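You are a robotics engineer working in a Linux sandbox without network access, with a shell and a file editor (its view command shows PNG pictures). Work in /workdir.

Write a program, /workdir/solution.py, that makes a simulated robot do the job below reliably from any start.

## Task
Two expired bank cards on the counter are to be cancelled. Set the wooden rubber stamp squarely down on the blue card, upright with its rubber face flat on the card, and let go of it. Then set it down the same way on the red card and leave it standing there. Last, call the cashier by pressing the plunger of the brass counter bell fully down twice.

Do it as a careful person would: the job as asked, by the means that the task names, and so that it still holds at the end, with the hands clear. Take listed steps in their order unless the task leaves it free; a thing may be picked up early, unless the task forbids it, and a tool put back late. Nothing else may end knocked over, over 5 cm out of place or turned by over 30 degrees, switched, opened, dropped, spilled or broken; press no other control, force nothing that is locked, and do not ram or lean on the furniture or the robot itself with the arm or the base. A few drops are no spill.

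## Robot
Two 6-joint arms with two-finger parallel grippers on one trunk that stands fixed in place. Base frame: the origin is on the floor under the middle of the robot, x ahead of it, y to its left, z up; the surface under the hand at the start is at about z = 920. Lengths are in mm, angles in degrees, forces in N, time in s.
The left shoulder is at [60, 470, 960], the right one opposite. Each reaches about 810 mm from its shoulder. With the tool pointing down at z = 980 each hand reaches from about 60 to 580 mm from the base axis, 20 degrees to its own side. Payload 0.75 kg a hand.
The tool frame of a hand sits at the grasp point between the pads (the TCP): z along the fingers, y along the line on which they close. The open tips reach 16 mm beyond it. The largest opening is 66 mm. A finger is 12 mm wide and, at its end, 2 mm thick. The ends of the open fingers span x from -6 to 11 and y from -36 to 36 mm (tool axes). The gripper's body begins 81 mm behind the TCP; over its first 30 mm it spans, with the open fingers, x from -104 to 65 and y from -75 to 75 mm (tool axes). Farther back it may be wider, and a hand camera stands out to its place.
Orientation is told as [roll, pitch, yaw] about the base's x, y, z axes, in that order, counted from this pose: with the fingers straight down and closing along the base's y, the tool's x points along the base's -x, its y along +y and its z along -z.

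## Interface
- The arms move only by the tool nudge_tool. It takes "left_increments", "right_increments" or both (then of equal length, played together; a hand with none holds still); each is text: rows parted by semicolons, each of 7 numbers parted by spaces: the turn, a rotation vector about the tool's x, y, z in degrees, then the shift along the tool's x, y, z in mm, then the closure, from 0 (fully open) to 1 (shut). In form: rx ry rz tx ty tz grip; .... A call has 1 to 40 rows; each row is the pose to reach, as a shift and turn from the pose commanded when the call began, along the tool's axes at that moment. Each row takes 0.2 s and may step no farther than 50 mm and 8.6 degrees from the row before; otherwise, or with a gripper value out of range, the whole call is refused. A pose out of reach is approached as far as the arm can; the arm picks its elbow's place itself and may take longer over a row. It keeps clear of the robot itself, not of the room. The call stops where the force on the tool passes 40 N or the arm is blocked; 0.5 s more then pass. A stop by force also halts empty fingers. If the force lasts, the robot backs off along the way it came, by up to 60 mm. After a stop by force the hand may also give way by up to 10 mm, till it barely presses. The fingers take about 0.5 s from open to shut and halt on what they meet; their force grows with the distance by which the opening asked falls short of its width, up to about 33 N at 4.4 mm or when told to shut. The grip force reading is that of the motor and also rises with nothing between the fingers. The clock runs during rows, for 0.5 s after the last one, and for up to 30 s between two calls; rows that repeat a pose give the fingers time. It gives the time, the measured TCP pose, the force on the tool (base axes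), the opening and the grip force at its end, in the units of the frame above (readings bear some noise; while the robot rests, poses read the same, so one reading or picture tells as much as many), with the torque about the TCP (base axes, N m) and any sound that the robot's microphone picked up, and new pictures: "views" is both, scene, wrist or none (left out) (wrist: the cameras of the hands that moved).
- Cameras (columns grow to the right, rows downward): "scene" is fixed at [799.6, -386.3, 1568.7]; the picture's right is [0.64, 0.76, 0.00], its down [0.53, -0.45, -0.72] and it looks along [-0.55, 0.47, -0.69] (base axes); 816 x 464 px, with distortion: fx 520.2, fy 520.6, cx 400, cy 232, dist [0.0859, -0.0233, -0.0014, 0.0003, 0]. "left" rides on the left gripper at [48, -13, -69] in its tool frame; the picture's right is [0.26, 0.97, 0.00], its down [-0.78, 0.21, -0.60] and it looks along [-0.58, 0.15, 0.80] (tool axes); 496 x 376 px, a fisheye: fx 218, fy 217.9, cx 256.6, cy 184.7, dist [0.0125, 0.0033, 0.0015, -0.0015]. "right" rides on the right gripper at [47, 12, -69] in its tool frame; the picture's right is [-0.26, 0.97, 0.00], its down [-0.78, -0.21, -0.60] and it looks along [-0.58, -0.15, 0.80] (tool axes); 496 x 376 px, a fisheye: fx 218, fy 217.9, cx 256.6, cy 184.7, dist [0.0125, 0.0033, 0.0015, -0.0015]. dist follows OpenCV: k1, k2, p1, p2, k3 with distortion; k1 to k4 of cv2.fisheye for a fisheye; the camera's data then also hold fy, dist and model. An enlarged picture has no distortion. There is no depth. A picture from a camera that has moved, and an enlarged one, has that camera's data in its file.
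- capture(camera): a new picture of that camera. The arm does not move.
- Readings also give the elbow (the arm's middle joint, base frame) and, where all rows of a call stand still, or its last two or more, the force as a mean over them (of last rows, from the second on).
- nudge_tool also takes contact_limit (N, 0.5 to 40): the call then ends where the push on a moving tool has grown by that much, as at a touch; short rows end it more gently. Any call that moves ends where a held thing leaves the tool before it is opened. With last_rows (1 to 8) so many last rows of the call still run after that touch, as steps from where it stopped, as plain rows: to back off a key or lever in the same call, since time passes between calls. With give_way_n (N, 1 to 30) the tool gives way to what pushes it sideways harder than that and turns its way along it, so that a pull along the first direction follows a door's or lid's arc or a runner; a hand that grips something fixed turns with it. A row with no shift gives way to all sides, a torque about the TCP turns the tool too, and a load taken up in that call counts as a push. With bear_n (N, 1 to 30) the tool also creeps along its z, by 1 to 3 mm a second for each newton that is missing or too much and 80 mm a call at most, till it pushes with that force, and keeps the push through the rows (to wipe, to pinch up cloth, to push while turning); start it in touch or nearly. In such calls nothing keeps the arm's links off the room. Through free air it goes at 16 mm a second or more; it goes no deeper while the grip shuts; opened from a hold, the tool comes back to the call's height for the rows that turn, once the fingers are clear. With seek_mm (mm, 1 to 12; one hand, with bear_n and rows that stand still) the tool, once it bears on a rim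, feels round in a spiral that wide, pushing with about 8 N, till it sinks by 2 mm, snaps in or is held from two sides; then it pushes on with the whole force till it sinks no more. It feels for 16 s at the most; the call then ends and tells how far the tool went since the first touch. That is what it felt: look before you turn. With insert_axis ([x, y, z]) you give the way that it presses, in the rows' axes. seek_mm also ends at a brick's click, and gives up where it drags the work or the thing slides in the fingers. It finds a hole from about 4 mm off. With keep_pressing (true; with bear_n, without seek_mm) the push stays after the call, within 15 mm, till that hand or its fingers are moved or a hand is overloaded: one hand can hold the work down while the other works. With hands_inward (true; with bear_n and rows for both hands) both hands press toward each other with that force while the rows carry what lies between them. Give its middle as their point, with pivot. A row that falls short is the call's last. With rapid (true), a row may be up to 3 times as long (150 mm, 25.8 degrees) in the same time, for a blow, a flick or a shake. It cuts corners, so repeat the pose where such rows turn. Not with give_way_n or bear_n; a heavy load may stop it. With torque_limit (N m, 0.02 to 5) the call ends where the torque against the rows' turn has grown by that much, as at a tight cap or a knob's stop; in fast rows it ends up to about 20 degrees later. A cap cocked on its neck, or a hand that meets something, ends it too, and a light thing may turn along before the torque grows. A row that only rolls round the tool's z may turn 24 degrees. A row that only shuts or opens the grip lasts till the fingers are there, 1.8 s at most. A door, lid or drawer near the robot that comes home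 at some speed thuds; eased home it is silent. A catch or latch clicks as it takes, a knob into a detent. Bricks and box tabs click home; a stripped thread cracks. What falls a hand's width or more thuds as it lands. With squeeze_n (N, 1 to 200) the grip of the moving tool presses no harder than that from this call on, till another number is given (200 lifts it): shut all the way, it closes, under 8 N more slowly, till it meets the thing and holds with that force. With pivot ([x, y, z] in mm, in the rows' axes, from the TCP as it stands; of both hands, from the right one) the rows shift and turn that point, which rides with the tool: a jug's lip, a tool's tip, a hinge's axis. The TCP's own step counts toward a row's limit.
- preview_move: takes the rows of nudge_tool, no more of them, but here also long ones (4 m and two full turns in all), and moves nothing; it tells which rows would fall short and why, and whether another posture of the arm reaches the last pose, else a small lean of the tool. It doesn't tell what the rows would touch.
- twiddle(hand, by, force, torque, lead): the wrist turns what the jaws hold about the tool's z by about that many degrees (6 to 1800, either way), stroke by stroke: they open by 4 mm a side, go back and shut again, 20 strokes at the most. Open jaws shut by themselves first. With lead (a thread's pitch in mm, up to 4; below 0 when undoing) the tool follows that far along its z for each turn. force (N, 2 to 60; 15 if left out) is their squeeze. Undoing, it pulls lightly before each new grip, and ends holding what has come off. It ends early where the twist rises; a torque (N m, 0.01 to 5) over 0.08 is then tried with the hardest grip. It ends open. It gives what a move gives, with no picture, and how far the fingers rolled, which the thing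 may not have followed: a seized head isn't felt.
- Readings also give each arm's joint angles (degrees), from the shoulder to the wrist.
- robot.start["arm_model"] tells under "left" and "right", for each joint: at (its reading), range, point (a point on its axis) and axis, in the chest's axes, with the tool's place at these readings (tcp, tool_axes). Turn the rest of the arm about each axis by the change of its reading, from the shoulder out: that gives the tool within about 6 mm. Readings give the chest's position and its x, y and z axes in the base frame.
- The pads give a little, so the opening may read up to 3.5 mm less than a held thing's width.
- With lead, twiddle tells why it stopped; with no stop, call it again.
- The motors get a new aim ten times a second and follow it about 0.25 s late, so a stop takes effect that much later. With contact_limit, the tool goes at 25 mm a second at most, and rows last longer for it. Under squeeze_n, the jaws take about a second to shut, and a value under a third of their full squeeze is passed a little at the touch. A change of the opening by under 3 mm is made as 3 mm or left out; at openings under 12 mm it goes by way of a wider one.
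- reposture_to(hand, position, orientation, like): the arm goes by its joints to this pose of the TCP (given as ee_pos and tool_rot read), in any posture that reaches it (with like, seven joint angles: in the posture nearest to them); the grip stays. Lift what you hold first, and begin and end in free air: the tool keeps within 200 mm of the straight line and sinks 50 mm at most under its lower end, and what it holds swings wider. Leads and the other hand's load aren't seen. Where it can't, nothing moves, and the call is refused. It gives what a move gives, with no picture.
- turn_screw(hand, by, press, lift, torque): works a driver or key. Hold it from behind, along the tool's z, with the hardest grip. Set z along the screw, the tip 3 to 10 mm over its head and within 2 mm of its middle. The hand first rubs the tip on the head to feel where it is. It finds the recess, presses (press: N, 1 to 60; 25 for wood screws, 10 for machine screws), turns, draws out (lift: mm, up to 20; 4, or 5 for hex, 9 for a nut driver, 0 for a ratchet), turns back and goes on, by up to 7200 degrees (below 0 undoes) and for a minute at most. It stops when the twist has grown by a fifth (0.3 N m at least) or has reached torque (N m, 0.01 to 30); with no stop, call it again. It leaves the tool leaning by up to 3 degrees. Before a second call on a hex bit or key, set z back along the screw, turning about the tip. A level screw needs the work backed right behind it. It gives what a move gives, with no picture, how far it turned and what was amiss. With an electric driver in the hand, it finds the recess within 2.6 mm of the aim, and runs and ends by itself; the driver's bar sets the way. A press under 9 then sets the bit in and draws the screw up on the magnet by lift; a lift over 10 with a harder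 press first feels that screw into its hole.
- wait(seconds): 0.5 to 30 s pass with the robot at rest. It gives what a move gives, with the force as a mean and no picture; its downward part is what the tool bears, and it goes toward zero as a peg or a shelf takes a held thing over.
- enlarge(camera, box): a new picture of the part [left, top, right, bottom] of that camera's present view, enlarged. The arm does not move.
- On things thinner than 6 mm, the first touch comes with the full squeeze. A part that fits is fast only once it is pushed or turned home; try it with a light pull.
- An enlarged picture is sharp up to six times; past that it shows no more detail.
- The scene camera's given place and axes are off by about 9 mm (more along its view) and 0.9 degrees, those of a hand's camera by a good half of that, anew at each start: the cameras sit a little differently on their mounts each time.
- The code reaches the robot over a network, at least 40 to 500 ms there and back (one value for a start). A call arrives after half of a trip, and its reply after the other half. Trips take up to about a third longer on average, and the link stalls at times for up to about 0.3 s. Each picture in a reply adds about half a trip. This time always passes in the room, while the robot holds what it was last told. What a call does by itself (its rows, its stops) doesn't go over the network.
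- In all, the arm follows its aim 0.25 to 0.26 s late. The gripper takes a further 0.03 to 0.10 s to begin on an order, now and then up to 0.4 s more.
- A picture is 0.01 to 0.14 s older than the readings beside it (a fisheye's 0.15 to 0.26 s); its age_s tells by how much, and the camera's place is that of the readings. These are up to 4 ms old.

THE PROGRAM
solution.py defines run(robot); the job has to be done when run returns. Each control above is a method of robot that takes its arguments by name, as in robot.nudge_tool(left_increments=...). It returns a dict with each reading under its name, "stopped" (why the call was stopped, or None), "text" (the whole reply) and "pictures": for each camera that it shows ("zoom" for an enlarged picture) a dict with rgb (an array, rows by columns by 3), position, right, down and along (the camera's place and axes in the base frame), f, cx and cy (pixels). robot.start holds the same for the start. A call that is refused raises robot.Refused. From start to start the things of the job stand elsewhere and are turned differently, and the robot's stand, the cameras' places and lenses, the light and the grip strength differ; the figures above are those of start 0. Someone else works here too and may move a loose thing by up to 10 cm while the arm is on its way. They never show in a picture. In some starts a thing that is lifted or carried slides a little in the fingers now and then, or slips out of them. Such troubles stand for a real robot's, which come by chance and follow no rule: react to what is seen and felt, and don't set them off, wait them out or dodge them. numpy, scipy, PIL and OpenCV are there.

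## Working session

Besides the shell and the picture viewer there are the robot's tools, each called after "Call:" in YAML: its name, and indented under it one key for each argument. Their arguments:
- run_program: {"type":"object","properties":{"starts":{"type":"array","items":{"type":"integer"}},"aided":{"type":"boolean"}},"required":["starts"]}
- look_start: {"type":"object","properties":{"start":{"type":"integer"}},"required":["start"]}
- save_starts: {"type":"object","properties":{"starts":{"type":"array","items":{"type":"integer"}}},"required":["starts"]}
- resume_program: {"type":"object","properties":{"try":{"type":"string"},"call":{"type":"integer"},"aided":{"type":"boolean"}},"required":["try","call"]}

Start 0 reads:
time_s: 0.0
left_ee_pos: [277.3, 87.5, 1141.1]
left_tool_rot: [0.6, 0.3, 0.0]
left_contact_force: [-1.0, 1.0, -1.3]
left_wrist_torque: [-0.09, -0.02, 0.01]
left_finger_gap: 65.9
left_grasp_force: 0.0
left_joint angles: [60.4, 22.7, 0.0, 42.2, 0.0, 115.8, 60.4]
left_elbow: [143.9, 322.0, 1213.8]
right_ee_pos: [301.1, -187.4, 1172.9]
right_tool_rot: [-0.4, 0.4, 0.1]
right_contact_force: [0.1, -0.2, 0.8]
right_wrist_torque: [-0.01, 0.01, 0.03]
right_finger_gap: 65.9
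right_grasp_force: 0.0
right_joint angles: [49.5, 7.9, 0.0, 57.8, 0.0, 114.9, 49.4]
right_elbow: [125.0, -394.1, 1249.0]
chest position: [0.0, 0.0, 960.0]
chest axes: [[1.0, 0.0004, 0.0], [-0.0004, 1.0, 0.0], [0.0, 0.0, 1.0]]
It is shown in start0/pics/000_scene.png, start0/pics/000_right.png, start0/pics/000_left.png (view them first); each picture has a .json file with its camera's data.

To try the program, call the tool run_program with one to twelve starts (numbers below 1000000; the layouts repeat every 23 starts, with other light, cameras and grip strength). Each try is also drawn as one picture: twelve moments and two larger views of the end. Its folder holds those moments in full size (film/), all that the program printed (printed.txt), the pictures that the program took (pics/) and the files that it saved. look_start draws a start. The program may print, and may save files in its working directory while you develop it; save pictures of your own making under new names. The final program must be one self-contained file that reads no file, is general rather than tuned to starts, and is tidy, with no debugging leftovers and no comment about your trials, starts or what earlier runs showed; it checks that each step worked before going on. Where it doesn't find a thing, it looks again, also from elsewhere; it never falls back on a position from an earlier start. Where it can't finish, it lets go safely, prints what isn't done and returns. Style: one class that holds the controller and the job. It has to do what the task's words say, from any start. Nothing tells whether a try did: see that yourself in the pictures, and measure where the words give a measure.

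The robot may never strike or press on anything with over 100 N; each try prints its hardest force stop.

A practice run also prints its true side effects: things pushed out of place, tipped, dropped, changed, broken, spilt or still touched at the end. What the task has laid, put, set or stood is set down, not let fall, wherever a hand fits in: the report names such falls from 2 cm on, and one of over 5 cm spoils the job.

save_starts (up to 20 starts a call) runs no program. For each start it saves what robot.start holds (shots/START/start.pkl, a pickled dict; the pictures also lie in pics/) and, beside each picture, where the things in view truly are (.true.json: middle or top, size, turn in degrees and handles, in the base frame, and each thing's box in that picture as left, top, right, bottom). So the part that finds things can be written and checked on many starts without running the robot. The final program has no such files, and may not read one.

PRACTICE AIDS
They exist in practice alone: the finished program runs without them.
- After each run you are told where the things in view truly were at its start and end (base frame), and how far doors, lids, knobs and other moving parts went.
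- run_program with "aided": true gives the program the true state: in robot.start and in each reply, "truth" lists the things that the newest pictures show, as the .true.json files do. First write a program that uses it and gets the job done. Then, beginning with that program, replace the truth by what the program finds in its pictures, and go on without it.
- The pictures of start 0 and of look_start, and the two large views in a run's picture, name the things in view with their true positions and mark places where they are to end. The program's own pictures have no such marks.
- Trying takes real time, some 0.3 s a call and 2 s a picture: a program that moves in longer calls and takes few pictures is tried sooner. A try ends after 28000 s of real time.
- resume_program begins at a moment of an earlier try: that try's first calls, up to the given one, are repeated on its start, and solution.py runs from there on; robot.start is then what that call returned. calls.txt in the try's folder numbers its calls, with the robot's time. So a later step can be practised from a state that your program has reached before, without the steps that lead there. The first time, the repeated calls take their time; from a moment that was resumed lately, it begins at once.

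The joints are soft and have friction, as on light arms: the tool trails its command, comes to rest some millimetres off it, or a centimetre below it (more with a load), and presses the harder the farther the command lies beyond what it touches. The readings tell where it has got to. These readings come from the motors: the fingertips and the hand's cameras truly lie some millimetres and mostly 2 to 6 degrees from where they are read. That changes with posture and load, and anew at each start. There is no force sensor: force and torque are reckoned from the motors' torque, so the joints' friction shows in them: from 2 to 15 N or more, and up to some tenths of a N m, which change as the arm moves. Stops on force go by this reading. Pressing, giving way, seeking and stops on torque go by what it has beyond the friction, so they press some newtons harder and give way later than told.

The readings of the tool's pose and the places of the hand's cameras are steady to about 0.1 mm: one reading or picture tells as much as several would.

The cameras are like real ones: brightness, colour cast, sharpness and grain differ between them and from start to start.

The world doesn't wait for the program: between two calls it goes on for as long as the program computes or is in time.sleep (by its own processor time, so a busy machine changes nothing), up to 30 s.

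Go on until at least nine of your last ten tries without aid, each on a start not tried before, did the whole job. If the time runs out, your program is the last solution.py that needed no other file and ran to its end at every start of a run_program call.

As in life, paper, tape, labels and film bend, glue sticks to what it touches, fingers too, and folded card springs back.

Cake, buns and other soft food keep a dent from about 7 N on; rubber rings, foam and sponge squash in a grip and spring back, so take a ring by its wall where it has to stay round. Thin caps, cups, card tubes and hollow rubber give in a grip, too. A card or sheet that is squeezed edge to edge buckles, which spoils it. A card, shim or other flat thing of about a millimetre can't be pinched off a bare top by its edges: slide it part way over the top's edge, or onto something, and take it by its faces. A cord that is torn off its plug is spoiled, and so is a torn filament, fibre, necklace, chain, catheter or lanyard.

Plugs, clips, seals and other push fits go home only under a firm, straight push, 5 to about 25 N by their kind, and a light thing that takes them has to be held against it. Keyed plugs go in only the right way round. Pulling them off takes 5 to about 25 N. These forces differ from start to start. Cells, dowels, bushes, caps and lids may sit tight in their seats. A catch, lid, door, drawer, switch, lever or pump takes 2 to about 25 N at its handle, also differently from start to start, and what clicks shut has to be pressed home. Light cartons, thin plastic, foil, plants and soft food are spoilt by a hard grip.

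```bash
cd /workdir; ls -laR . | head -50; for f in start0/pics/*.json; do echo $f; cat $f; echo; done; nproc; python3 -c "import cv2,scipy,numpy;print(cv2.__version__,scipy.__version__,numpy.__version__)"
```

```text
.:
total 16
drwxr-xr-x  4 agent agent 4096 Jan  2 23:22 .
drwxr-xr-x 22 root  root  4096 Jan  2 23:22 ..
drwxr-xr-x  2 agent agent 4096 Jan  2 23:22 pics
drwxr-xr-x  3 agent agent 4096 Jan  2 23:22 start0

./pics:
total 8
drwxr-xr-x 2 agent agent 4096 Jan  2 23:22 .
drwxr-xr-x 4 agent agent 4096 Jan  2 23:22 ..

./start0:
total 12
drwxr-xr-x 3 agent agent 4096 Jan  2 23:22 .
drwxr-xr-x 4 agent agent 4096 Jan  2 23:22 ..
drwxr-xr-x 2 agent agent 4096 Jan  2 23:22 pics

./start0/pics:
total 1156
drwxr-xr-x 2 agent agent   4096 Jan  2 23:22 .
drwxr-xr-x 3 agent agent   4096 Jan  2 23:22 ..
-rw-r--r-- 1 agent agent    270 Jan  1  1970 000_left.json
-rw-r--r-- 1 agent agent 298202 Jan  1  1970 000_left.png
-rw-r--r-- 1 agent agent    273 Jan  1  1970 000_right.json
-rw-r--r-- 1 agent agent 310126 Jan  1  1970 000_right.png
-rw-r--r-- 1 agent agent    274 Jan  1  1970 000_scene.json
-rw-r--r-- 1 agent agent 549450 Jan  1  1970 000_scene.png
start0/pics/000_left.json
{"position": [229.1, 73.2, 1210.5], "right": [-0.2559, 0.9666, 0.0113], "down": [0.7794, 0.1994, 0.5941], "along": [0.572, 0.1608, -0.8043], "f": 218.0, "cx": 256.6, "cy": 184.7, "fy": 217.9, "dist": [0.0125, 0.0033, 0.0015, -0.0015], "model": "fisheye", "age_s": 0.222}
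start0/pics/000_right.json
{"position": [253.0, -174.9, 1241.6], "right": [0.2548, 0.9669, -0.0099], "down": [0.78, -0.1995, 0.5932], "along": [0.5716, -0.1589, -0.8051], "f": 218.0, "cx": 256.6, "cy": 184.7, "fy": 217.9, "dist": [0.0125, 0.0033, 0.0015, -0.0015], "model": "fisheye", "age_s": 0.236}
start0/pics/000_scene.json
{"position": [799.6, -386.3, 1568.7], "right": [0.6447, 0.7644, 0.0], "down": [0.5295, -0.4466, -0.7212], "along": [-0.5513, 0.465, -0.6927], "f": 520.2, "cx": 400.0, "cy": 232.0, "fy": 520.6, "dist": [0.0859, -0.0233, -0.0014, 0.0003, 0], "model": "radial", "age_s": 0.117}
2
4.12.0 1.16.1 2.3.5
```

View /workdir/start0/pics/000_scene.png

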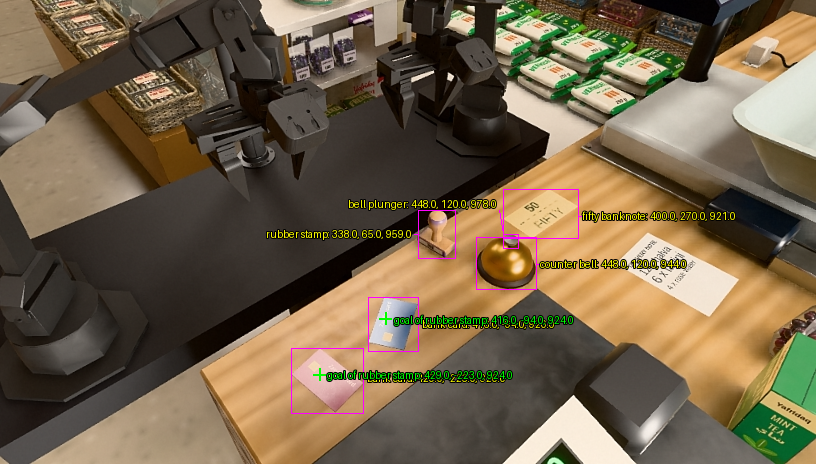

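View /workdir/start0/pics/000_right.png

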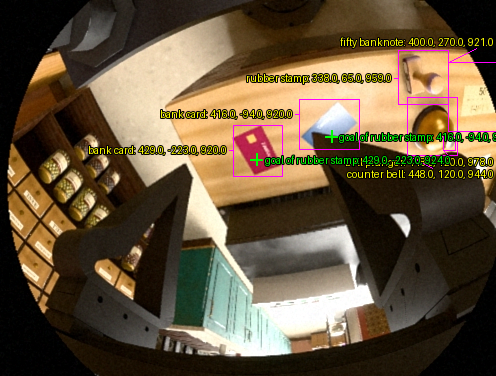

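View /workdir/start0/pics/000_left.png

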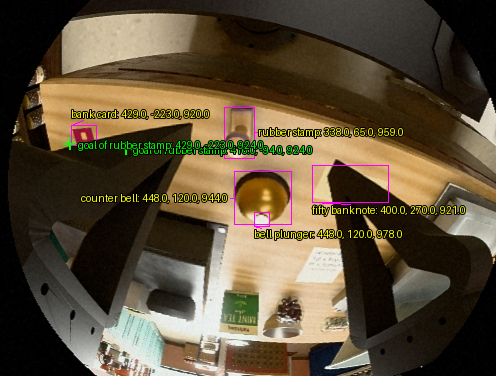

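Call:
save_starts:
  starts: [0,1,2,3,4,5,6,7,8,9,10,11,12,13,14,15,16,17,18,19]

```text
shots/0: start.pkl, pics/000_scene.true.json, pics/000_right.true.json, pics/000_left.true.json
shots/1: start.pkl, pics/000_scene.true.json, pics/000_right.true.json, pics/000_left.true.json
shots/2: start.pkl, pics/000_scene.true.json, pics/000_right.true.json, pics/000_left.true.json
shots/3: start.pkl, pics/000_scene.true.json, pics/000_right.true.json, pics/000_left.true.json
shots/4: start.pkl, pics/000_scene.true.json, pics/000_right.true.json, pics/000_left.true.json
shots/5: start.pkl, pics/000_scene.true.json, pics/000_right.true.json, pics/000_left.true.json
shots/6: start.pkl, pics/000_scene.true.json, pics/000_right.true.json, pics/000_left.true.json
shots/7: start.pkl, pics/000_scene.true.json, pics/000_right.true.json, pics/000_left.true.json
shots/8: start.pkl, pics/000_scene.true.json, pics/000_right.true.json, pics/000_left.true.json
shots/9: start.pkl, pics/000_scene.true.json, pics/000_right.true.json, pics/000_left.true.json
shots/10: start.pkl, pics/000_scene.true.json, pics/000_right.true.json, pics/000_left.true.json
shots/11: start.pkl, pics/000_scene.true.json, pics/000_right.true.json, pics/000_left.true.json
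shots/12: start.pkl, pics/000_scene.true.json, pics/000_right.true.json, pics/000_left.true.json
shots/13: start.pkl, pics/000_scene.true.json, pics/000_right.true.json, pics/000_left.true.json
shots/14: start.pkl, pics/000_scene.true.json, pics/000_right.true.json, pics/000_left.true.json
shots/15: start.pkl, pics/000_scene.true.json, pics/000_right.true.json, pics/000_left.true.json
shots/16: start.pkl, pics/000_scene.true.json, pics/000_right.true.json, pics/000_left.true.json
shots/17: start.pkl, pics/000_scene.true.json, pics/000_right.true.json, pics/000_left.true.json
shots/18: start.pkl, pics/000_scene.true.json, pics/000_right.true.json, pics/000_left.true.json
shots/19: start.pkl, pics/000_scene.true.json, pics/000_right.true.json, pics/000_left.true.json
```

Call:
save_starts:
  starts: [20,21,22,23,24,25,26,27,28,29,30,31,32,33,34,35,36,37,38,39]

```text
shots/20: start.pkl, pics/000_scene.true.json, pics/000_right.true.json, pics/000_left.true.json
shots/21: start.pkl, pics/000_scene.true.json, pics/000_right.true.json, pics/000_left.true.json
shots/22: start.pkl, pics/000_scene.true.json, pics/000_right.true.json, pics/000_left.true.json
shots/23: start.pkl, pics/000_scene.true.json, pics/000_right.true.json, pics/000_left.true.json
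shots/24: start.pkl, pics/000_scene.true.json, pics/000_right.true.json, pics/000_left.true.json
shots/25: start.pkl, pics/000_scene.true.json, pics/000_right.true.json, pics/000_left.true.json
shots/26: start.pkl, pics/000_scene.true.json, pics/000_right.true.json, pics/000_left.true.json
shots/27: start.pkl, pics/000_scene.true.json, pics/000_right.true.json, pics/000_left.true.json
shots/28: start.pkl, pics/000_scene.true.json, pics/000_right.true.json, pics/000_left.true.json
shots/29: start.pkl, pics/000_scene.true.json, pics/000_right.true.json, pics/000_left.true.json
shots/30: start.pkl, pics/000_scene.true.json, pics/000_right.true.json, pics/000_left.true.json
shots/31: start.pkl, pics/000_scene.true.json, pics/000_right.true.json, pics/000_left.true.json
shots/32: start.pkl, pics/000_scene.true.json, pics/000_right.true.json, pics/000_left.true.json
shots/33: start.pkl, pics/000_scene.true.json, pics/000_right.true.json, pics/000_left.true.json
shots/34: start.pkl, pics/000_scene.true.json, pics/000_right.true.json, pics/000_left.true.json
shots/35: start.pkl, pics/000_scene.true.json, pics/000_right.true.json, pics/000_left.true.json
shots/36: start.pkl, pics/000_scene.true.json, pics/000_right.true.json, pics/000_left.true.json
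shots/37: start.pkl, pics/000_scene.true.json, pics/000_right.true.json, pics/000_left.true.json
shots/38: start.pkl, pics/000_scene.true.json, pics/000_right.true.json, pics/000_left.true.json
shots/39: start.pkl, pics/000_scene.true.json, pics/000_right.true.json, pics/000_left.true.json
```

```bash
cd /workdir; ls -R shots/0; cat shots/0/pics/000_scene.true.json; echo; cat shots/0/pics/000_left.true.json; echo; python3 -c "
import pickle,pprint
s=pickle.load(open('shots/0/start.pkl','rb'))
for k,v in s.items():
    if k=='pictures':
        for c,p in v.items():
            print(c,{a:(b if a!='rgb' else (b.shape,b.dtype)) for a,b in p.items()})
    else: print(k,':'); pprint.pprint(v,width=200)
"
```

```text
shots/0:
pics
start.pkl

shots/0/pics:
000_left.json
000_left.png
000_left.true.json
000_right.json
000_right.png
000_right.true.json
000_scene.json
000_scene.png
000_scene.true.json
{"time_s": 0.0, "things": [{"name": "rubber stamp", "centre": [338.0, 65.0, 959.0], "size": [62.0, 32.0, 78.0], "yaw": 9.0, "tilt": 0, "foot_top_z": [920.0, 998.0], "handles": [[338.0, 65.0, 981.0]], "box": [418, 210, 455, 258]}, {"name": "bank card", "centre": [416.0, -94.0, 920.0], "size": [86.0, 54.0, 1.0], "yaw": 125.0, "tilt": 0, "foot_top_z": [920.0, 921.0], "box": [368, 297, 418, 351]}, {"name": "bank card", "centre": [429.0, -223.0, 920.0], "size": [86.0, 54.0, 1.0], "yaw": 10.0, "tilt": 0, "foot_top_z": [920.0, 921.0], "box": [291, 348, 363, 413]}, {"name": "bell plunger", "centre": [448.0, 120.0, 978.0], "handles": [[448.0, 120.0, 985.0]], "moves": "slides", "axis": [0.0, 0.0, -1.0], "now": -0.0, "shut_open": [0.0, 7.0], "box": [503, 234, 518, 248]}, {"name": "counter bell", "centre": [448.0, 120.0, 944.0], "size": [96.0, 96.0, 48.0], "yaw": 90.0, "tilt": 0, "foot_top_z":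 [920.0, 968.0], "box": [476, 237, 536, 289]}, {"name": "fifty banknote", "centre": [400.0, 270.0, 921.0], "corners": [[367.0, 335.0, 920.0], [367.0, 205.0, 921.0], [433.0, 205.0, 920.0], [433.0, 335.0, 920.0]], "top_z": 921.0, "own_corners": [[433.0, 205.0, 920.0], [433.0, 335.0, 920.0], [367.0, 335.0, 920.0], [367.0, 205.0, 921.0]], "lies_open": 1.0, "box": [503, 189, 578, 238]}]}
{"time_s": 0.0, "things": [{"name": "rubber stamp", "centre": [338.0, 65.0, 959.0], "size": [62.0, 32.0, 78.0], "yaw": 9.0, "tilt": 0, "foot_top_z": [920.0, 998.0], "handles": [[338.0, 65.0, 981.0]], "box": [224, 107, 254, 158]}, {"name": "bank card", "centre": [416.0, -94.0, 920.0], "size": [86.0, 54.0, 1.0], "yaw": 125.0, "tilt": 0, "foot_top_z": [920.0, 921.0]}, {"name": "bank card", "centre": [429.0, -223.0, 920.0], "size": [86.0, 54.0, 1.0], "yaw": 10.0, "tilt": 0, "foot_top_z": [920.0, 921.0], "box": [71, 125, 96, 145]}, {"name": "bell plunger", "centre": [448.0, 120.0, 978.0], "handles": [[448.0, 120.0, 985.0]], "moves": "slides", "axis": [0.0, 0.0, -1.0], "now": -0.0, "shut_open": [0.0, 7.0], "box": [254, 212, 269, 226]}, {"name": "counter bell", "centre": [448.0, 120.0, 944.0], "size": [96.0, 96.0, 48.0], "yaw": 90.0, "tilt": 0, "foot_top_z": [920.0, 968.0], "box": [234, 171, 291, 224]}, {"name": "fifty banknote", "centre": [400.0, 270.0, 921.0], "corners": [[367.0, 335.0, 920.0], [367.0, 205.0, 921.0], [433.0, 205.0, 920.0], [433.0, 335.0, 920.0]], "top_z": 921.0, "own_corners": [[433.0, 205.0, 920.0], [433.0, 335.0, 920.0], [367.0, 335.0, 920.0], [367.0, 205.0, 921.0]], "lies_open": 1.0, "box": [312, 165, 388, 202]}]}
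stopped :
None
text :
('time_s: 0.0\n'
 'left_ee_pos: [277.3, 87.5, 1141.1]\n'
 'left_tool_rot: [0.6, 0.3, 0.0]\n'
 'left_contact_force: [-1.0, 1.0, -1.3]\n'
 'left_wrist_torque: [-0.09, -0.02, 0.01]\n'
 'left_finger_gap: 65.9\n'
 'left_grasp_force: 0.0\n'
 'left_joint angles: [60.4, 22.7, 0.0, 42.2, 0.0, 115.8, 60.4]\n'
 'left_elbow: [143.9, 322.0, 1213.8]\n'
 'right_ee_pos: [301.1, -187.4, 1172.9]\n'
 'right_tool_rot: [-0.4, 0.4, 0.1]\n'
 'right_contact_force: [0.1, -0.2, 0.8]\n'
 'right_wrist_torque: [-0.01, 0.01, 0.03]\n'
 'right_finger_gap: 65.9\n'
 'right_grasp_force: 0.0\n'
 'right_joint angles: [49.5, 7.9, 0.0, 57.8, 0.0, 114.9, 49.4]\n'
 'right_elbow: [125.0, -394.1, 1249.0]\n'
 'chest position: [0.0, 0.0, 960.0]\n'
 'chest axes: [[1.0, 0.0004, 0.0], [-0.0004, 1.0, 0.0], [0.0, 0.0, 1.0]]')
time_s :
0.0
left_ee_pos :
[277.3, 87.5, 1141.1]
left_tool_rot :
[0.6, 0.3, 0.0]
left_contact_force :
[-1.0, 1.0, -1.3]
left_wrist_torque :
[-0.09, -0.02, 0.01]
left_finger_gap :
65.9
left_grasp_force :
0.0
left_joint angles :
[60.4, 22.7, 0.0, 42.2, 0.0, 115.8, 60.4]
left_elbow :
[143.9, 322.0, 1213.8]
right_ee_pos :
[301.1, -187.4, 1172.9]
right_tool_rot :
[-0.4, 0.4, 0.1]
right_contact_force :
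[0.1, -0.2, 0.8]
right_wrist_torque :
[-0.01, 0.01, 0.03]
right_finger_gap :
65.9
right_grasp_force :
0.0
right_joint angles :
[49.5, 7.9, 0.0, 57.8, 0.0, 114.9, 49.4]
right_elbow :
[125.0, -394.1, 1249.0]
chest position :
[0.0, 0.0, 960.0]
chest axes :
[[1.0, 0.0004, 0.0], [-0.0004, 1.0, 0.0], [0.0, 0.0, 1.0]]
scene {'position': array([ 799.6, -386.3, 1568.7]), 'right': array([0.6447, 0.7644, 0.    ]), 'down': array([ 0.5295, -0.4466, -0.7212]), 'along': array([-0.5513,  0.465 , -0.6927]), 'f': 520.2, 'cx': 400.0, 'cy': 232.0, 'fy': 520.6, 'dist': array([ 0.0859, -0.0233, -0.0014,  0.0003,  0.    ]), 'model': 'radial', 'age_s': 0.117, 'rgb': ((464, 816, 3), dtype('uint8'))}
right {'position': array([ 253. , -174.9, 1241.6]), 'right': array([ 0.2548,  0.9669, -0.0099]), 'down': array([ 0.78  , -0.1995,  0.5932]), 'along': array([ 0.5716, -0.1589, -0.8051]), 'f': 218.0, 'cx': 256.6, 'cy': 184.7, 'fy': 217.9, 'dist': array([ 0.0125,  0.0033,  0.0015, -0.0015]), 'model': 'fisheye', 'age_s': 0.236, 'rgb': ((376, 496, 3), dtype('uint8'))}
left {'position': array([ 229.1,   73.2, 1210.5]), 'right': array([-0.2559,  0.9666,  0.0113]), 'down': array([0.7794, 0.1994, 0.5941]), 'along': array([ 0.572 ,  0.1608, -0.8043]), 'f': 218.0, 'cx': 256.6, 'cy': 184.7, 'fy': 217.9, 'dist': array([ 0.0125,  0.0033,  0.0015, -0.0015]), 'model': 'fisheye', 'age_s': 0.222, 'rgb': ((376, 496, 3), dtype('uint8'))}
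arm_model :
{'left': {'at': [60.43, 22.72, 0.01, 42.24, -0.01, 115.77, 60.4],
          'axis': [[0.0, 0.0, -1.0], [0.8697, 0.4935, 0.0], [0.0, 0.0, 0.0], [0.8697, 0.4935, 0.0], [-0.4471, 0.788, -0.4233], [0.8697, 0.4936, 0.0002], [0.0061, -0.0111, 0.9999]],
          'point': [[60.0, 470.0, -48.0], [60.0, 470.0, 0.0], [60.0, 470.0, 0.0], [144.3, 321.5, 253.7], [233.7, 163.9, 338.4], [278.4, 85.1, 380.7], [277.8, 86.2, 276.0]],
          'range': [[-175.0, 175.0], [-104.0, 70.0], [0.0, 0.0], [2.0, 178.0], [-175.0, 175.0], [-105.0, 126.0], [-175.0, 175.0]],
          'slides': [False, False, False, False, False, False, False],
          'tcp': [277.3, 87.3, 181.0],
          'tool_axes': [[-1.0, -0.0004, 0.0053], [-0.0003, 0.9999, 0.0111], [-0.0053, 0.0111, -0.9999]]},
 'right': {'at': [49.52, 7.85, 0.0, 57.83, 0.03, 114.9, 49.4],
           'axis': [[0.0, 0.0, 1.0], [-0.7606, 0.6492, 0.0], [0.0, 0.0, 0.0], [-0.7606, 0.6492, 0.0], [0.5916, 0.6932, 0.4117], [-0.7608, 0.649, 0.0004], [-0.007, -0.0076, -0.9999]],
           'point': [[60.0, -470.0, -48.1], [60.0, -470.0, 0.0], [60.0, -470.0, 0.0], [124.9, -394.0, 289.0], [243.2, -255.3, 371.4], [302.4, -186.0, 412.6], [301.7, -186.8, 307.8]],
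           'range': [[-175.0, 175.0], [-104.0, 70.0], [0.0, 0.0], [2.0, 178.0], [-175.0, 175.0], [-105.0, 126.0], [-175.0, 175.0]],
           'slides': [False, False, False, False, False, False, False],
           'tcp': [301.1, -187.5, 212.8],
           'tool_axes': [[-1.0, -0.0014, 0.0062], [-0.0014, 1.0, -0.0075], [-0.0062, -0.0075, -1.0]]}}
```

```bash
cd /workdir; cat > tab.py <<'E'
import json,pickle,sys
for i in range(int(sys.argv[1]),int(sys.argv[2])):
    s=pickle.load(open(f'shots/{i}/start.pkl','rb'))
    t=json.load(open(f'shots/{i}/pics/000_scene.true.json'))['things']
    print(i,s['pictures']['scene']['position'],s['pictures']['scene']['rgb'].shape,s['pictures']['scene']['f'],s['left_ee_pos'],s['right_ee_pos'],s['chest position'],s['pictures']['left']['rgb'].shape,s['pictures']['left']['f'],s['pictures']['left']['model'])
    for x in t: print('    ',x['name'],x['centre'],x.get('size'),x.get('yaw'),x.get('handles'),x.get('shut_open',''))
E
python3 tab.py 0 26
cat > mont.py <<'E'
import sys,cv2,numpy as np
def mont(ims,cols,out,scale=1):
    h=max(i.shape[0] for i in ims);w=max(i.shape[1] for i in ims)
    rows=(len(ims)+cols-1)//cols
    M=np.zeros((rows*h,cols*w,3),np.uint8)
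    for k,i in enumerate(ims):
        M[k//cols*h:k//cols*h+i.shape[0],k%cols*w:k%cols*w+i.shape[1]]=i
    if scale!=1: M=cv2.resize(M,None,fx=scale,fy=scale,interpolation=cv2.INTER_AREA if scale<1 else cv2.INTER_CUBIC)
    cv2.imwrite(out,M)
if __name__=='__main__':
    out,cols,scale=sys.argv[1],int(sys.argv[2]),float(sys.argv[3])
    ims=[]
    for f in sys.argv[4:]:
        i=cv2.imread(f); cv2.putText(i,f[-34:],(3,14),0,0.5,(0,255,255),1); ims.append(i)
    mont(ims,cols,out,scale)
E
mkdir -p v; python3 mont.py v/a.png 2 1 shots/{1,2,3,4,5,6}/pics/000_scene.png;python3 mont.py v/b.png 3 0.8 shots/{7,8,9,10,11,12,13,14,15}/pics/000_scene.png;python3 mont.py v/c.png 3 0.8 shots/{16,17,18,19,20,21,22,23,24}/pics/000_scene.png
```

```text
0 [ 799.6 -386.3 1568.7] (464, 816, 3) 520.2 [277.3, 87.5, 1141.1] [301.1, -187.4, 1172.9] [0.0, 0.0, 960.0] (376, 496, 3) 218.0 fisheye
     rubber stamp [338.0, 65.0, 959.0] [62.0, 32.0, 78.0] 9.0 [[338.0, 65.0, 981.0]] 
     bank card [416.0, -94.0, 920.0] [86.0, 54.0, 1.0] 125.0 None 
     bank card [429.0, -223.0, 920.0] [86.0, 54.0, 1.0] 10.0 None 
     bell plunger [448.0, 120.0, 978.0] None None [[448.0, 120.0, 985.0]] [0.0, 7.0]
     counter bell [448.0, 120.0, 944.0] [96.0, 96.0, 48.0] 90.0 None 
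     fifty banknote [400.0, 270.0, 921.0] None None None 
1 [ 664.1 -373.3 1597.2] (464, 816, 3) 529.6 [262.8, 123.7, 1141.4] [279.5, -78.2, 1140.4] [0.1, 0.2, 959.9] (376, 496, 3) 218.0 fisheye
     rubber stamp [334.0, 31.0, 959.0] [62.0, 32.0, 78.0] -95.0 [[334.0, 31.0, 981.0]] 
     bank card [475.0, 39.0, 920.0] [86.0, 54.0, 1.0] -59.0 None 
     bank card [370.0, -104.0, 920.0] [86.0, 54.0, 1.0] 35.0 None 
     bell plunger [426.0, 170.0, 978.0] None None [[426.0, 170.0, 985.0]] [0.0, 7.0]
     counter bell [426.0, 170.0, 944.0] [96.0, 96.0, 48.0] 90.0 None 
     fifty banknote [400.0, 320.0, 921.0] None None None 
2 [ 824.8 -495.7 1486. ] (464, 816, 3) 573.4 [263.0, 124.0, 1140.9] [270.0, -107.8, 1140.5] [-0.1, 0.1, 960.2] (376, 496, 3) 218.0 fisheye
     rubber stamp [379.0, 105.0, 959.0] [62.0, 32.0, 78.0] 137.0 [[379.0, 105.0, 981.0]] 
     bank card [357.0, -11.0, 920.0] [86.0, 54.0, 1.0] 80.0 None 
     bank card [366.0, -228.0, 920.0] [86.0, 54.0, 1.0] -53.0 None 
     bell plunger [512.0, 120.0, 978.0] None None [[512.0, 120.0, 985.0]] [0.0, 7.0]
     fifty banknote [400.0, 270.0, 921.0] None None None 
     counter bell [512.0, 120.0, 944.0] [96.0, 96.0, 48.0] 90.0 None 
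3 [ 650.1 -427.9 1655.4] (464, 816, 3) 510.5 [276.1, 91.0, 1140.4] [260.0, -128.4, 1141.1] [0.1, 0.1, 959.9] (376, 496, 3) 218.0 fisheye
     rubber stamp [332.0, 40.0, 959.0] [62.0, 32.0, 78.0] -109.0 [[332.0, 40.0, 981.0]] 
     bank card [429.0, -13.0, 920.0] [86.0, 54.0, 1.0] 73.0 None 
     bank card [500.0, -130.0, 920.0] [86.0, 54.0, 1.0] -98.0 None 
     bell plunger [453.0, 120.0, 978.0] None None [[453.0, 120.0, 985.0]] [0.0, 7.0]
     counter bell [453.0, 120.0, 944.0] [96.0, 96.0, 48.0] 90.0 None 
     fifty banknote [400.0, 270.0, 921.0] None None None 
4 [ 599.  -436.3 1847.5] (464, 816, 3) 540.2 [284.7, 551.3, 1037.3] [289.5, -302.7, 1141.8] [-0.0, -0.2, 959.9] (376, 496, 3) 218.0 fisheye
     rubber stamp [338.0, -99.0, 959.0] [62.0, 32.0, 78.0] -15.0 [[338.0, -99.0, 981.0]] 
     bank card [435.0, -178.0, 920.0] [86.0, 54.0, 1.0] 29.0 None 
     bank card [348.0, -346.0, 920.0] [86.0, 54.0, 1.0] -65.0 None 
     bell plunger [454.0, 20.0, 978.0] None None [[454.0, 20.0, 985.0]] [0.0, 7.0]
     fifty banknote [400.0, 170.0, 921.0] None None None 
     counter bell [454.0, 20.0, 944.0] [96.0, 96.0, 48.0] 90.0 None 
5 [ 675.1 -481.  1567.2] (464, 816, 3) 492.3 [278.8, 80.4, 1141.1] [304.3, -182.0, 1141.0] [0.2, -0.1, 960.1] (376, 496, 3) 218.0 fisheye
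     rubber stamp [329.0, 21.0, 959.0] [62.0, 32.0, 78.0] -88.0 [[329.0, 21.0, 981.0]] 
     bank card [436.0, -84.0, 920.0] [86.0, 54.0, 1.0] -169.0 None 
     bank card [403.0, -181.0, 920.0] [86.0, 54.0, 1.0] 45.0 None 
     bell plunger [419.0, 120.0, 978.0] None None [[419.0, 120.0, 985.0]] [0.0, 7.0]
     counter bell [419.0, 120.0, 944.0] [96.0, 96.0, 48.0] 90.0 None 
     fifty banknote [400.0, 270.0, 921.0] None None None 
6 [ 957.2 -557.9 1816.2] (464, 816, 3) 607.2 [280.5, 76.9, 1140.5] [306.6, -178.2, 1141.2] [-0.0, 0.1, 959.8] (376, 496, 3) 218.0 fisheye
     rubber stamp [369.0, -23.0, 959.0] [62.0, 32.0, 78.0] -126.0 [[369.0, -23.0, 981.0]] 
     bank card [477.0, -47.0, 920.0] [86.0, 54.0, 1.0] 21.0 None 
     bank card [410.0, -118.0, 920.0] [86.0, 54.0, 1.0] 177.0 None 
     bell plunger [525.0, 74.0, 978.0] None None [[525.0, 74.0, 985.0]] [0.0, 7.0]
     fifty banknote [400.0, 220.0, 921.0] None None None 
     counter bell [525.0, 74.0, 944.0] [96.0, 96.0, 48.0] 90.0 None 
7 [ 621.1 -378.1 1699.3] (464, 816, 3) 466.7 [269.9, 108.7, 1141.1] [265.1, -119.0, 1140.4] [0.0, 0.0, 960.0] (376, 496, 3) 218.0 fisheye
     rubber stamp [315.0, 100.0, 959.0] [62.0, 32.0, 78.0] 90.0 [[315.0, 100.0, 981.0]] 
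     bank card [474.0, -80.0, 920.0] [86.0, 54.0, 1.0] -53.0 None 
     bank card [427.0, -187.0, 920.0] [86.0, 54.0, 1.0] 25.0 None 
     bell plunger [415.0, 170.0, 978.0] None None [[415.0, 170.0, 985.0]] [0.0, 7.0]
     counter bell [415.0, 170.0, 944.0] [96.0, 96.0, 48.0] 90.0 None 
     fifty banknote [400.0, 320.0, 921.0] None None None 
8 [ 641.7  446.4 1626.2] (464, 816, 3) 530.8 [260.3, 127.8, 1141.5] [281.9, -71.7, 1140.2] [0.1, -0.2, 960.0] (376, 496, 3) 218.0 fisheye
     rubber stamp [370.0, 150.0, 959.0] [62.0, 32.0, 78.0] 90.0 [[370.0, 150.0, 981.0]] 
     bank card [470.0, 16.0, 920.0] [86.0, 54.0, 1.0] -48.0 None 
     bank card [385.0, -163.0, 920.0] [86.0, 54.0, 1.0] -178.0 None 
     bell plunger [470.0, 220.0, 978.0] None None [[470.0, 220.0, 985.0]] [0.0, 7.0]
     counter bell [470.0, 220.0, 944.0] [96.0, 96.0, 48.0] 90.0 None 
     fifty banknote [450.0, 370.0, 921.0] None None None 
9 [ 778.1 -320.8 1615.5] (464, 816, 3) 586.6 [267.3, 114.4, 1141.0] [264.5, -120.2, 1141.3] [0.0, 0.1, 960.0] (376, 496, 3) 218.0 fisheye
     rubber stamp [388.0, 146.0, 959.0] [62.0, 32.0, 78.0] -165.0 [[388.0, 146.0, 981.0]] 
     bank card [453.0, -63.0, 920.0] [86.0, 54.0, 1.0] 35.0 None 
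     bank card [326.0, -141.0, 920.0] [86.0, 54.0, 1.0] -77.0 None 
     bell plunger [507.0, 170.0, 978.0] None None [[507.0, 170.0, 985.0]] [0.0, 7.0]
     counter bell [507.0, 170.0, 944.0] [96.0, 96.0, 48.0] 90.0 None 
     fifty banknote [400.0, 320.0, 921.0] None None None 
10 [ 730.  -360.5 1631.8] (464, 816, 3) 566.0 [278.1, 85.2, 1141.3] [302.7, -185.0, 1141.2] [0.0, 0.0, 959.9] (376, 496, 3) 218.0 fisheye
     rubber stamp [348.0, -5.0, 959.0] [62.0, 32.0, 78.0] 4.0 [[348.0, -5.0, 981.0]] 
     bank card [344.0, -91.0, 920.0] [86.0, 54.0, 1.0] 30.0 None 
     bank card [375.0, -206.0, 920.0] [86.0, 54.0, 1.0] 50.0 None 
     bell plunger [508.0, 20.0, 978.0] None None [[508.0, 20.0, 985.0]] [0.0, 7.0]
     fifty banknote [400.0, 170.0, 921.0] None None None 
     counter bell [508.0, 20.0, 944.0] [96.0, 96.0, 48.0] 90.0 None 
     delivery note [630.0, 220.0, 920.0] None None None 
11 [ 741.6  301.1 1645.7] (464, 816, 3) 607.2 [279.8, 78.1, 1140.7] [288.7, -206.0, 1165.7] [0.1, 0.0, 960.0] (376, 496, 3) 218.0 fisheye
     rubber stamp [440.0, 59.0, 959.0] [62.0, 32.0, 78.0] -88.0 [[440.0, 59.0, 981.0]] 
     bank card [462.0, -116.0, 920.0] [86.0, 54.0, 1.0] -35.0 None 
     bank card [499.0, -314.0, 920.0] [86.0, 54.0, 1.0] 155.0 None 
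     bell plunger [529.0, 70.0, 978.0] None None [[529.0, 70.0, 985.0]] [0.0, 7.0]
     counter bell [529.0, 70.0, 944.0] [96.0, 96.0, 48.0] 90.0 None 
     fifty banknote [500.0, 220.0, 921.0] None None None 
12 [ 787.8  184.1 1614.7] (464, 816, 3) 607.2 [276.8, 89.7, 1140.2] [301.0, -186.7, 1141.2] [0.0, 0.1, 959.9] (376, 496, 3) 218.0 fisheye
     rubber stamp [352.0, 59.0, 959.0] [62.0, 32.0, 78.0] -120.0 [[352.0, 59.0, 981.0]] 
     bank card [475.0, -74.0, 920.0] [86.0, 54.0, 1.0] 133.0 None 
     bank card [415.0, -283.0, 920.0] [86.0, 54.0, 1.0] -50.0 None 
     bell plunger [443.0, 70.0, 978.0] None None [[443.0, 70.0, 985.0]] [0.0, 7.0]
     counter bell [443.0, 70.0, 944.0] [96.0, 96.0, 48.0] 90.0 None 
     fifty banknote [400.0, 220.0, 921.0] None None None 
13 [ 756.   420.6 1806.8] (464, 816, 3) 607.2 [298.6, 470.0, 1036.4] [282.9, -213.4, 1141.3] [-0.1, -0.1, 960.0] (376, 496, 3) 218.0 fisheye
     rubber stamp [416.0, -144.0, 959.0] [62.0, 32.0, 78.0] 139.0 [[416.0, -144.0, 981.0]] 
     bank card [506.0, -120.0, 920.0] [86.0, 54.0, 1.0] -17.0 None 
     bank card [404.0, -263.0, 920.0] [86.0, 54.0, 1.0] -100.0 None 
     bell plunger [461.0, 20.0, 978.0] None None [[461.0, 20.0, 985.0]] [0.0, 7.0]
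     fifty banknote [450.0, 170.0, 921.0] None None None 
     counter bell [461.0, 20.0, 944.0] [96.0, 96.0, 48.0] 90.0 None 
14 [ 425.3  781.3 1824. ] (464, 816, 3) 607.2 [275.6, 92.3, 1140.5] [259.0, -130.2, 1141.5] [0.0, -0.0, 960.2] (376, 496, 3) 218.0 fisheye
     rubber stamp [330.0, 128.0, 959.0] [62.0, 32.0, 78.0] -92.0 [[330.0, 128.0, 981.0]] 
     bank card [342.0, -90.0, 920.0] [86.0, 54.0, 1.0] 4.0 None 
     bank card [372.0, -205.0, 920.0] [86.0, 54.0, 1.0] -159.0 None 
     bell plunger [415.0, 70.0, 978.0] None None [[415.0, 70.0, 985.0]] [0.0, 7.0]
     counter bell [415.0, 70.0, 944.0] [96.0, 96.0, 48.0] 90.0 None 
     fifty banknote [400.0, 220.0, 921.0] None None None 
     delivery note [630.0, 270.0, 920.0] None None None 
15 [ 851.6  184.5 1546.3] (464, 816, 3) 607.2 [279.2, 81.1, 1140.5] [298.4, -191.0, 1141.7] [-0.1, 0.0, 959.9] (376, 496, 3) 218.0 fisheye
     rubber stamp [318.0, 5.0, 959.0] [62.0, 32.0, 78.0] 110.0 [[318.0, 5.0, 981.0]] 
     bank card [349.0, -130.0, 920.0] [86.0, 54.0, 1.0] 176.0 None 
     bank card [430.0, -266.0, 920.0] [86.0, 54.0, 1.0] 105.0 None 
     bell plunger [420.0, 70.0, 978.0] None None [[420.0, 70.0, 985.0]] [0.0, 7.0]
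     counter bell [420.0, 70.0, 944.0] [96.0, 96.0, 48.0] 90.0 None 
     fifty banknote [400.0, 220.0, 921.0] None None None 
16 [ 661.3  494.1 1582.3] (464, 816, 3) 607.2 [283.2, 64.7, 1141.1] [308.8, -174.7, 1141.4] [-0.1, 0.2, 959.9] (376, 496, 3) 218.0 fisheye
     rubber stamp [413.0, -13.0, 959.0] [62.0, 32.0, 78.0] -162.0 [[413.0, -13.0, 981.0]] 
     bank card [433.0, -151.0, 920.0] [86.0, 54.0, 1.0] 38.0 None 
     bank card [538.0, -165.0, 920.0] [86.0, 54.0, 1.0] 120.0 None 
     bell plunger [488.0, 120.0, 978.0] None None [[488.0, 120.0, 985.0]] [0.0, 7.0]
     counter bell [488.0, 120.0, 944.0] [96.0, 96.0, 48.0] 90.0 None 
     fifty banknote [450.0, 270.0, 921.0] None None None 
17 [ 741.8  510.9 1680.7] (464, 816, 3) 607.2 [292.8, 410.5, 1157.6] [312.7, -168.0, 1141.2] [-0.0, 0.1, 960.2] (376, 496, 3) 218.0 fisheye
     rubber stamp [346.0, 25.0, 959.0] [62.0, 32.0, 78.0] 126.0 [[346.0, 25.0, 981.0]] 
     bank card [468.0, -124.0, 920.0] [86.0, 54.0, 1.0] 136.0 None 
     bank card [392.0, -235.0, 920.0] [86.0, 54.0, 1.0] 169.0 None 
     bell plunger [521.0, 71.0, 978.0] None None [[521.0, 71.0, 985.0]] [0.0, 7.0]
     fifty banknote [400.0, 220.0, 921.0] None None None 
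     counter bell [521.0, 71.0, 944.0] [96.0, 96.0, 48.0] 90.0 None 
     delivery note [630.0, 270.0, 920.0] None None None 
18 [ 801.6 -205.5 1692. ] (464, 816, 3) 518.8 [273.4, 97.9, 1140.0] [263.0, -124.0, 1167.5] [-0.1, 0.0, 960.1] (376, 496, 3) 218.0 fisheye
     rubber stamp [326.0, 2.0, 959.0] [62.0, 32.0, 78.0] 41.0 [[326.0, 2.0, 981.0]] 
     bank card [502.0, -18.0, 920.0] [86.0, 54.0, 1.0] 91.0 None 
     bank card [461.0, -229.0, 920.0] [86.0, 54.0, 1.0] 135.0 None 
     bell plunger [429.0, 120.0, 978.0] None None [[429.0, 120.0, 985.0]] [0.0, 7.0]
     counter bell [429.0, 120.0, 944.0] [96.0, 96.0, 48.0] 90.0 None 
     fifty banknote [400.0, 270.0, 921.0] None None None 
19 [1058.9  219.5 1721.1] (464, 816, 3) 607.2 [285.0, 551.0, 1037.1] [289.8, -204.4, 1141.5] [-0.1, -0.1, 960.0] (376, 496, 3) 218.0 fisheye
     rubber stamp [456.0, -78.0, 959.0] [62.0, 32.0, 78.0] -139.0 [[456.0, -78.0, 981.0]] 
     bank card [392.0, -209.0, 920.0] [86.0, 54.0, 1.0] -41.0 None 
     bank card [490.0, -302.0, 920.0] [86.0, 54.0, 1.0] -176.0 None 
     bell plunger [428.0, 20.0, 978.0] None None [[428.0, 20.0, 985.0]] [0.0, 7.0]
     counter bell [428.0, 20.0, 944.0] [96.0, 96.0, 48.0] 90.0 None 
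     fifty banknote [400.0, 170.0, 921.0] None None None 
20 [ 960.8  -72.6 1568. ] (464, 816, 3) 597.6 [269.6, 107.1, 1141.5] [257.6, -134.1, 1141.9] [0.0, 0.0, 960.0] (376, 496, 3) 218.0 fisheye
     rubber stamp [376.0, 25.0, 959.0] [62.0, 32.0, 78.0] -174.0 [[376.0, 25.0, 981.0]] 
     bank card [533.0, -138.0, 920.0] [86.0, 54.0, 1.0] 66.0 None 
     bank card [444.0, -112.0, 920.0] [86.0, 54.0, 1.0] 122.0 None 
     bell plunger [471.0, 120.0, 978.0] None None [[471.0, 120.0, 985.0]] [0.0, 7.0]
     counter bell [471.0, 120.0, 944.0] [96.0, 96.0, 48.0] 90.0 None 
     fifty banknote [450.0, 270.0, 921.0] None None None 
21 [-109.5 -384.9 1675. ] (464, 816, 3) 607.2 [280.9, 73.5, 1140.6] [279.7, -218.2, 1162.2] [-0.1, 0.1, 960.1] (376, 496, 3) 218.0 fisheye
     rubber stamp [323.0, -28.0, 959.0] [62.0, 32.0, 78.0] -81.0 [[323.0, -28.0, 981.0]] 
     bank card [436.0, -106.0, 920.0] [86.0, 54.0, 1.0] -69.0 None 
     bank card [398.0, -245.0, 920.0] [86.0, 54.0, 1.0] 112.0 None 
     bell plunger [422.0, 20.0, 978.0] None None [[422.0, 20.0, 985.0]] [0.0, 7.0]
     counter bell [422.0, 20.0, 944.0] [96.0, 96.0, 48.0] 90.0 None 
     fifty banknote [400.0, 170.0, 921.0] None None None 
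     delivery note [630.0, 220.0, 920.0] None None None 
22 [ 856.7  302.3 1649.9] (464, 816, 3) 607.2 [293.1, 411.3, 1157.8] [281.7, -215.5, 1141.6] [0.1, 0.0, 960.2] (376, 496, 3) 218.0 fisheye
     rubber stamp [413.0, -83.0, 959.0] [62.0, 32.0, 78.0] 77.0 [[413.0, -83.0, 981.0]] 
     bank card [337.0, -96.0, 920.0] [86.0, 54.0, 1.0] 136.0 None 
     bank card [361.0, -196.0, 920.0] [86.0, 54.0, 1.0] 164.0 None 
     bell plunger [431.0, 70.0, 978.0] None None [[431.0, 70.0, 985.0]] [0.0, 7.0]
     fifty banknote [400.0, 220.0, 921.0] None None None 
     counter bell [431.0, 70.0, 944.0] [96.0, 96.0, 48.0] 90.0 None 
     delivery note [630.0, 270.0, 920.0] None None None 
23 [ 610.4 -397.5 1710.7] (464, 816, 3) 508.0 [278.7, 83.3, 1140.8] [305.1, -180.1, 1141.6] [-0.1, 0.1, 960.0] (376, 496, 3) 218.0 fisheye
     rubber stamp [338.0, 65.0, 959.0] [62.0, 32.0, 78.0] 9.0 [[338.0, 65.0, 981.0]] 
     bank card [416.0, -94.0, 920.0] [86.0, 54.0, 1.0] 125.0 None 
     bank card [429.0, -223.0, 920.0] [86.0, 54.0, 1.0] 10.0 None 
     bell plunger [448.0, 120.0, 978.0] None None [[448.0, 120.0, 985.0]] [0.0, 7.0]
     counter bell [448.0, 120.0, 944.0] [96.0, 96.0, 48.0] 90.0 None 
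     fifty banknote [400.0, 270.0, 921.0] None None None 
24 [ 705.2  373.6 1579.4] (464, 816, 3) 607.2 [269.2, 109.2, 1141.1] [266.0, -116.8, 1141.0] [0.1, 0.1, 960.1] (376, 496, 3) 218.0 fisheye
     rubber stamp [334.0, 31.0, 959.0] [62.0, 32.0, 78.0] -95.0 [[334.0, 31.0, 981.0]] 
     bank card [475.0, 39.0, 920.0] [86.0, 54.0, 1.0] -59.0 None 
     bank card [370.0, -104.0, 920.0] [86.0, 54.0, 1.0] 35.0 None 
     bell plunger [426.0, 170.0, 978.0] None None [[426.0, 170.0, 985.0]] [0.0, 7.0]
     counter bell [426.0, 170.0, 944.0] [96.0, 96.0, 48.0] 90.0 None 
     fifty banknote [400.0, 320.0, 921.0] None None None 
25 [ 748.3 -150.2 1730.9] (464, 816, 3) 607.2 [269.8, 108.1, 1141.0] [267.4, -113.8, 1164.2] [0.1, -0.0, 960.1] (376, 496, 3) 218.0 fisheye
     rubber stamp [379.0, 105.0, 959.0] [62.0, 32.0, 78.0] 137.0 [[379.0, 105.0, 981.0]] 
     bank card [357.0, -11.0, 920.0] [86.0, 54.0, 1.0] 80.0 None 
     bank card [366.0, -228.0, 920.0] [86.0, 54.0, 1.0] -53.0 None 
     bell plunger [512.0, 120.0, 978.0] None None [[512.0, 120.0, 985.0]] [0.0, 7.0]
     fifty banknote [400.0, 270.0, 921.0] None None None 
     counter bell [512.0, 120.0, 944.0] [96.0, 96.0, 48.0] 90.0 None 
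```

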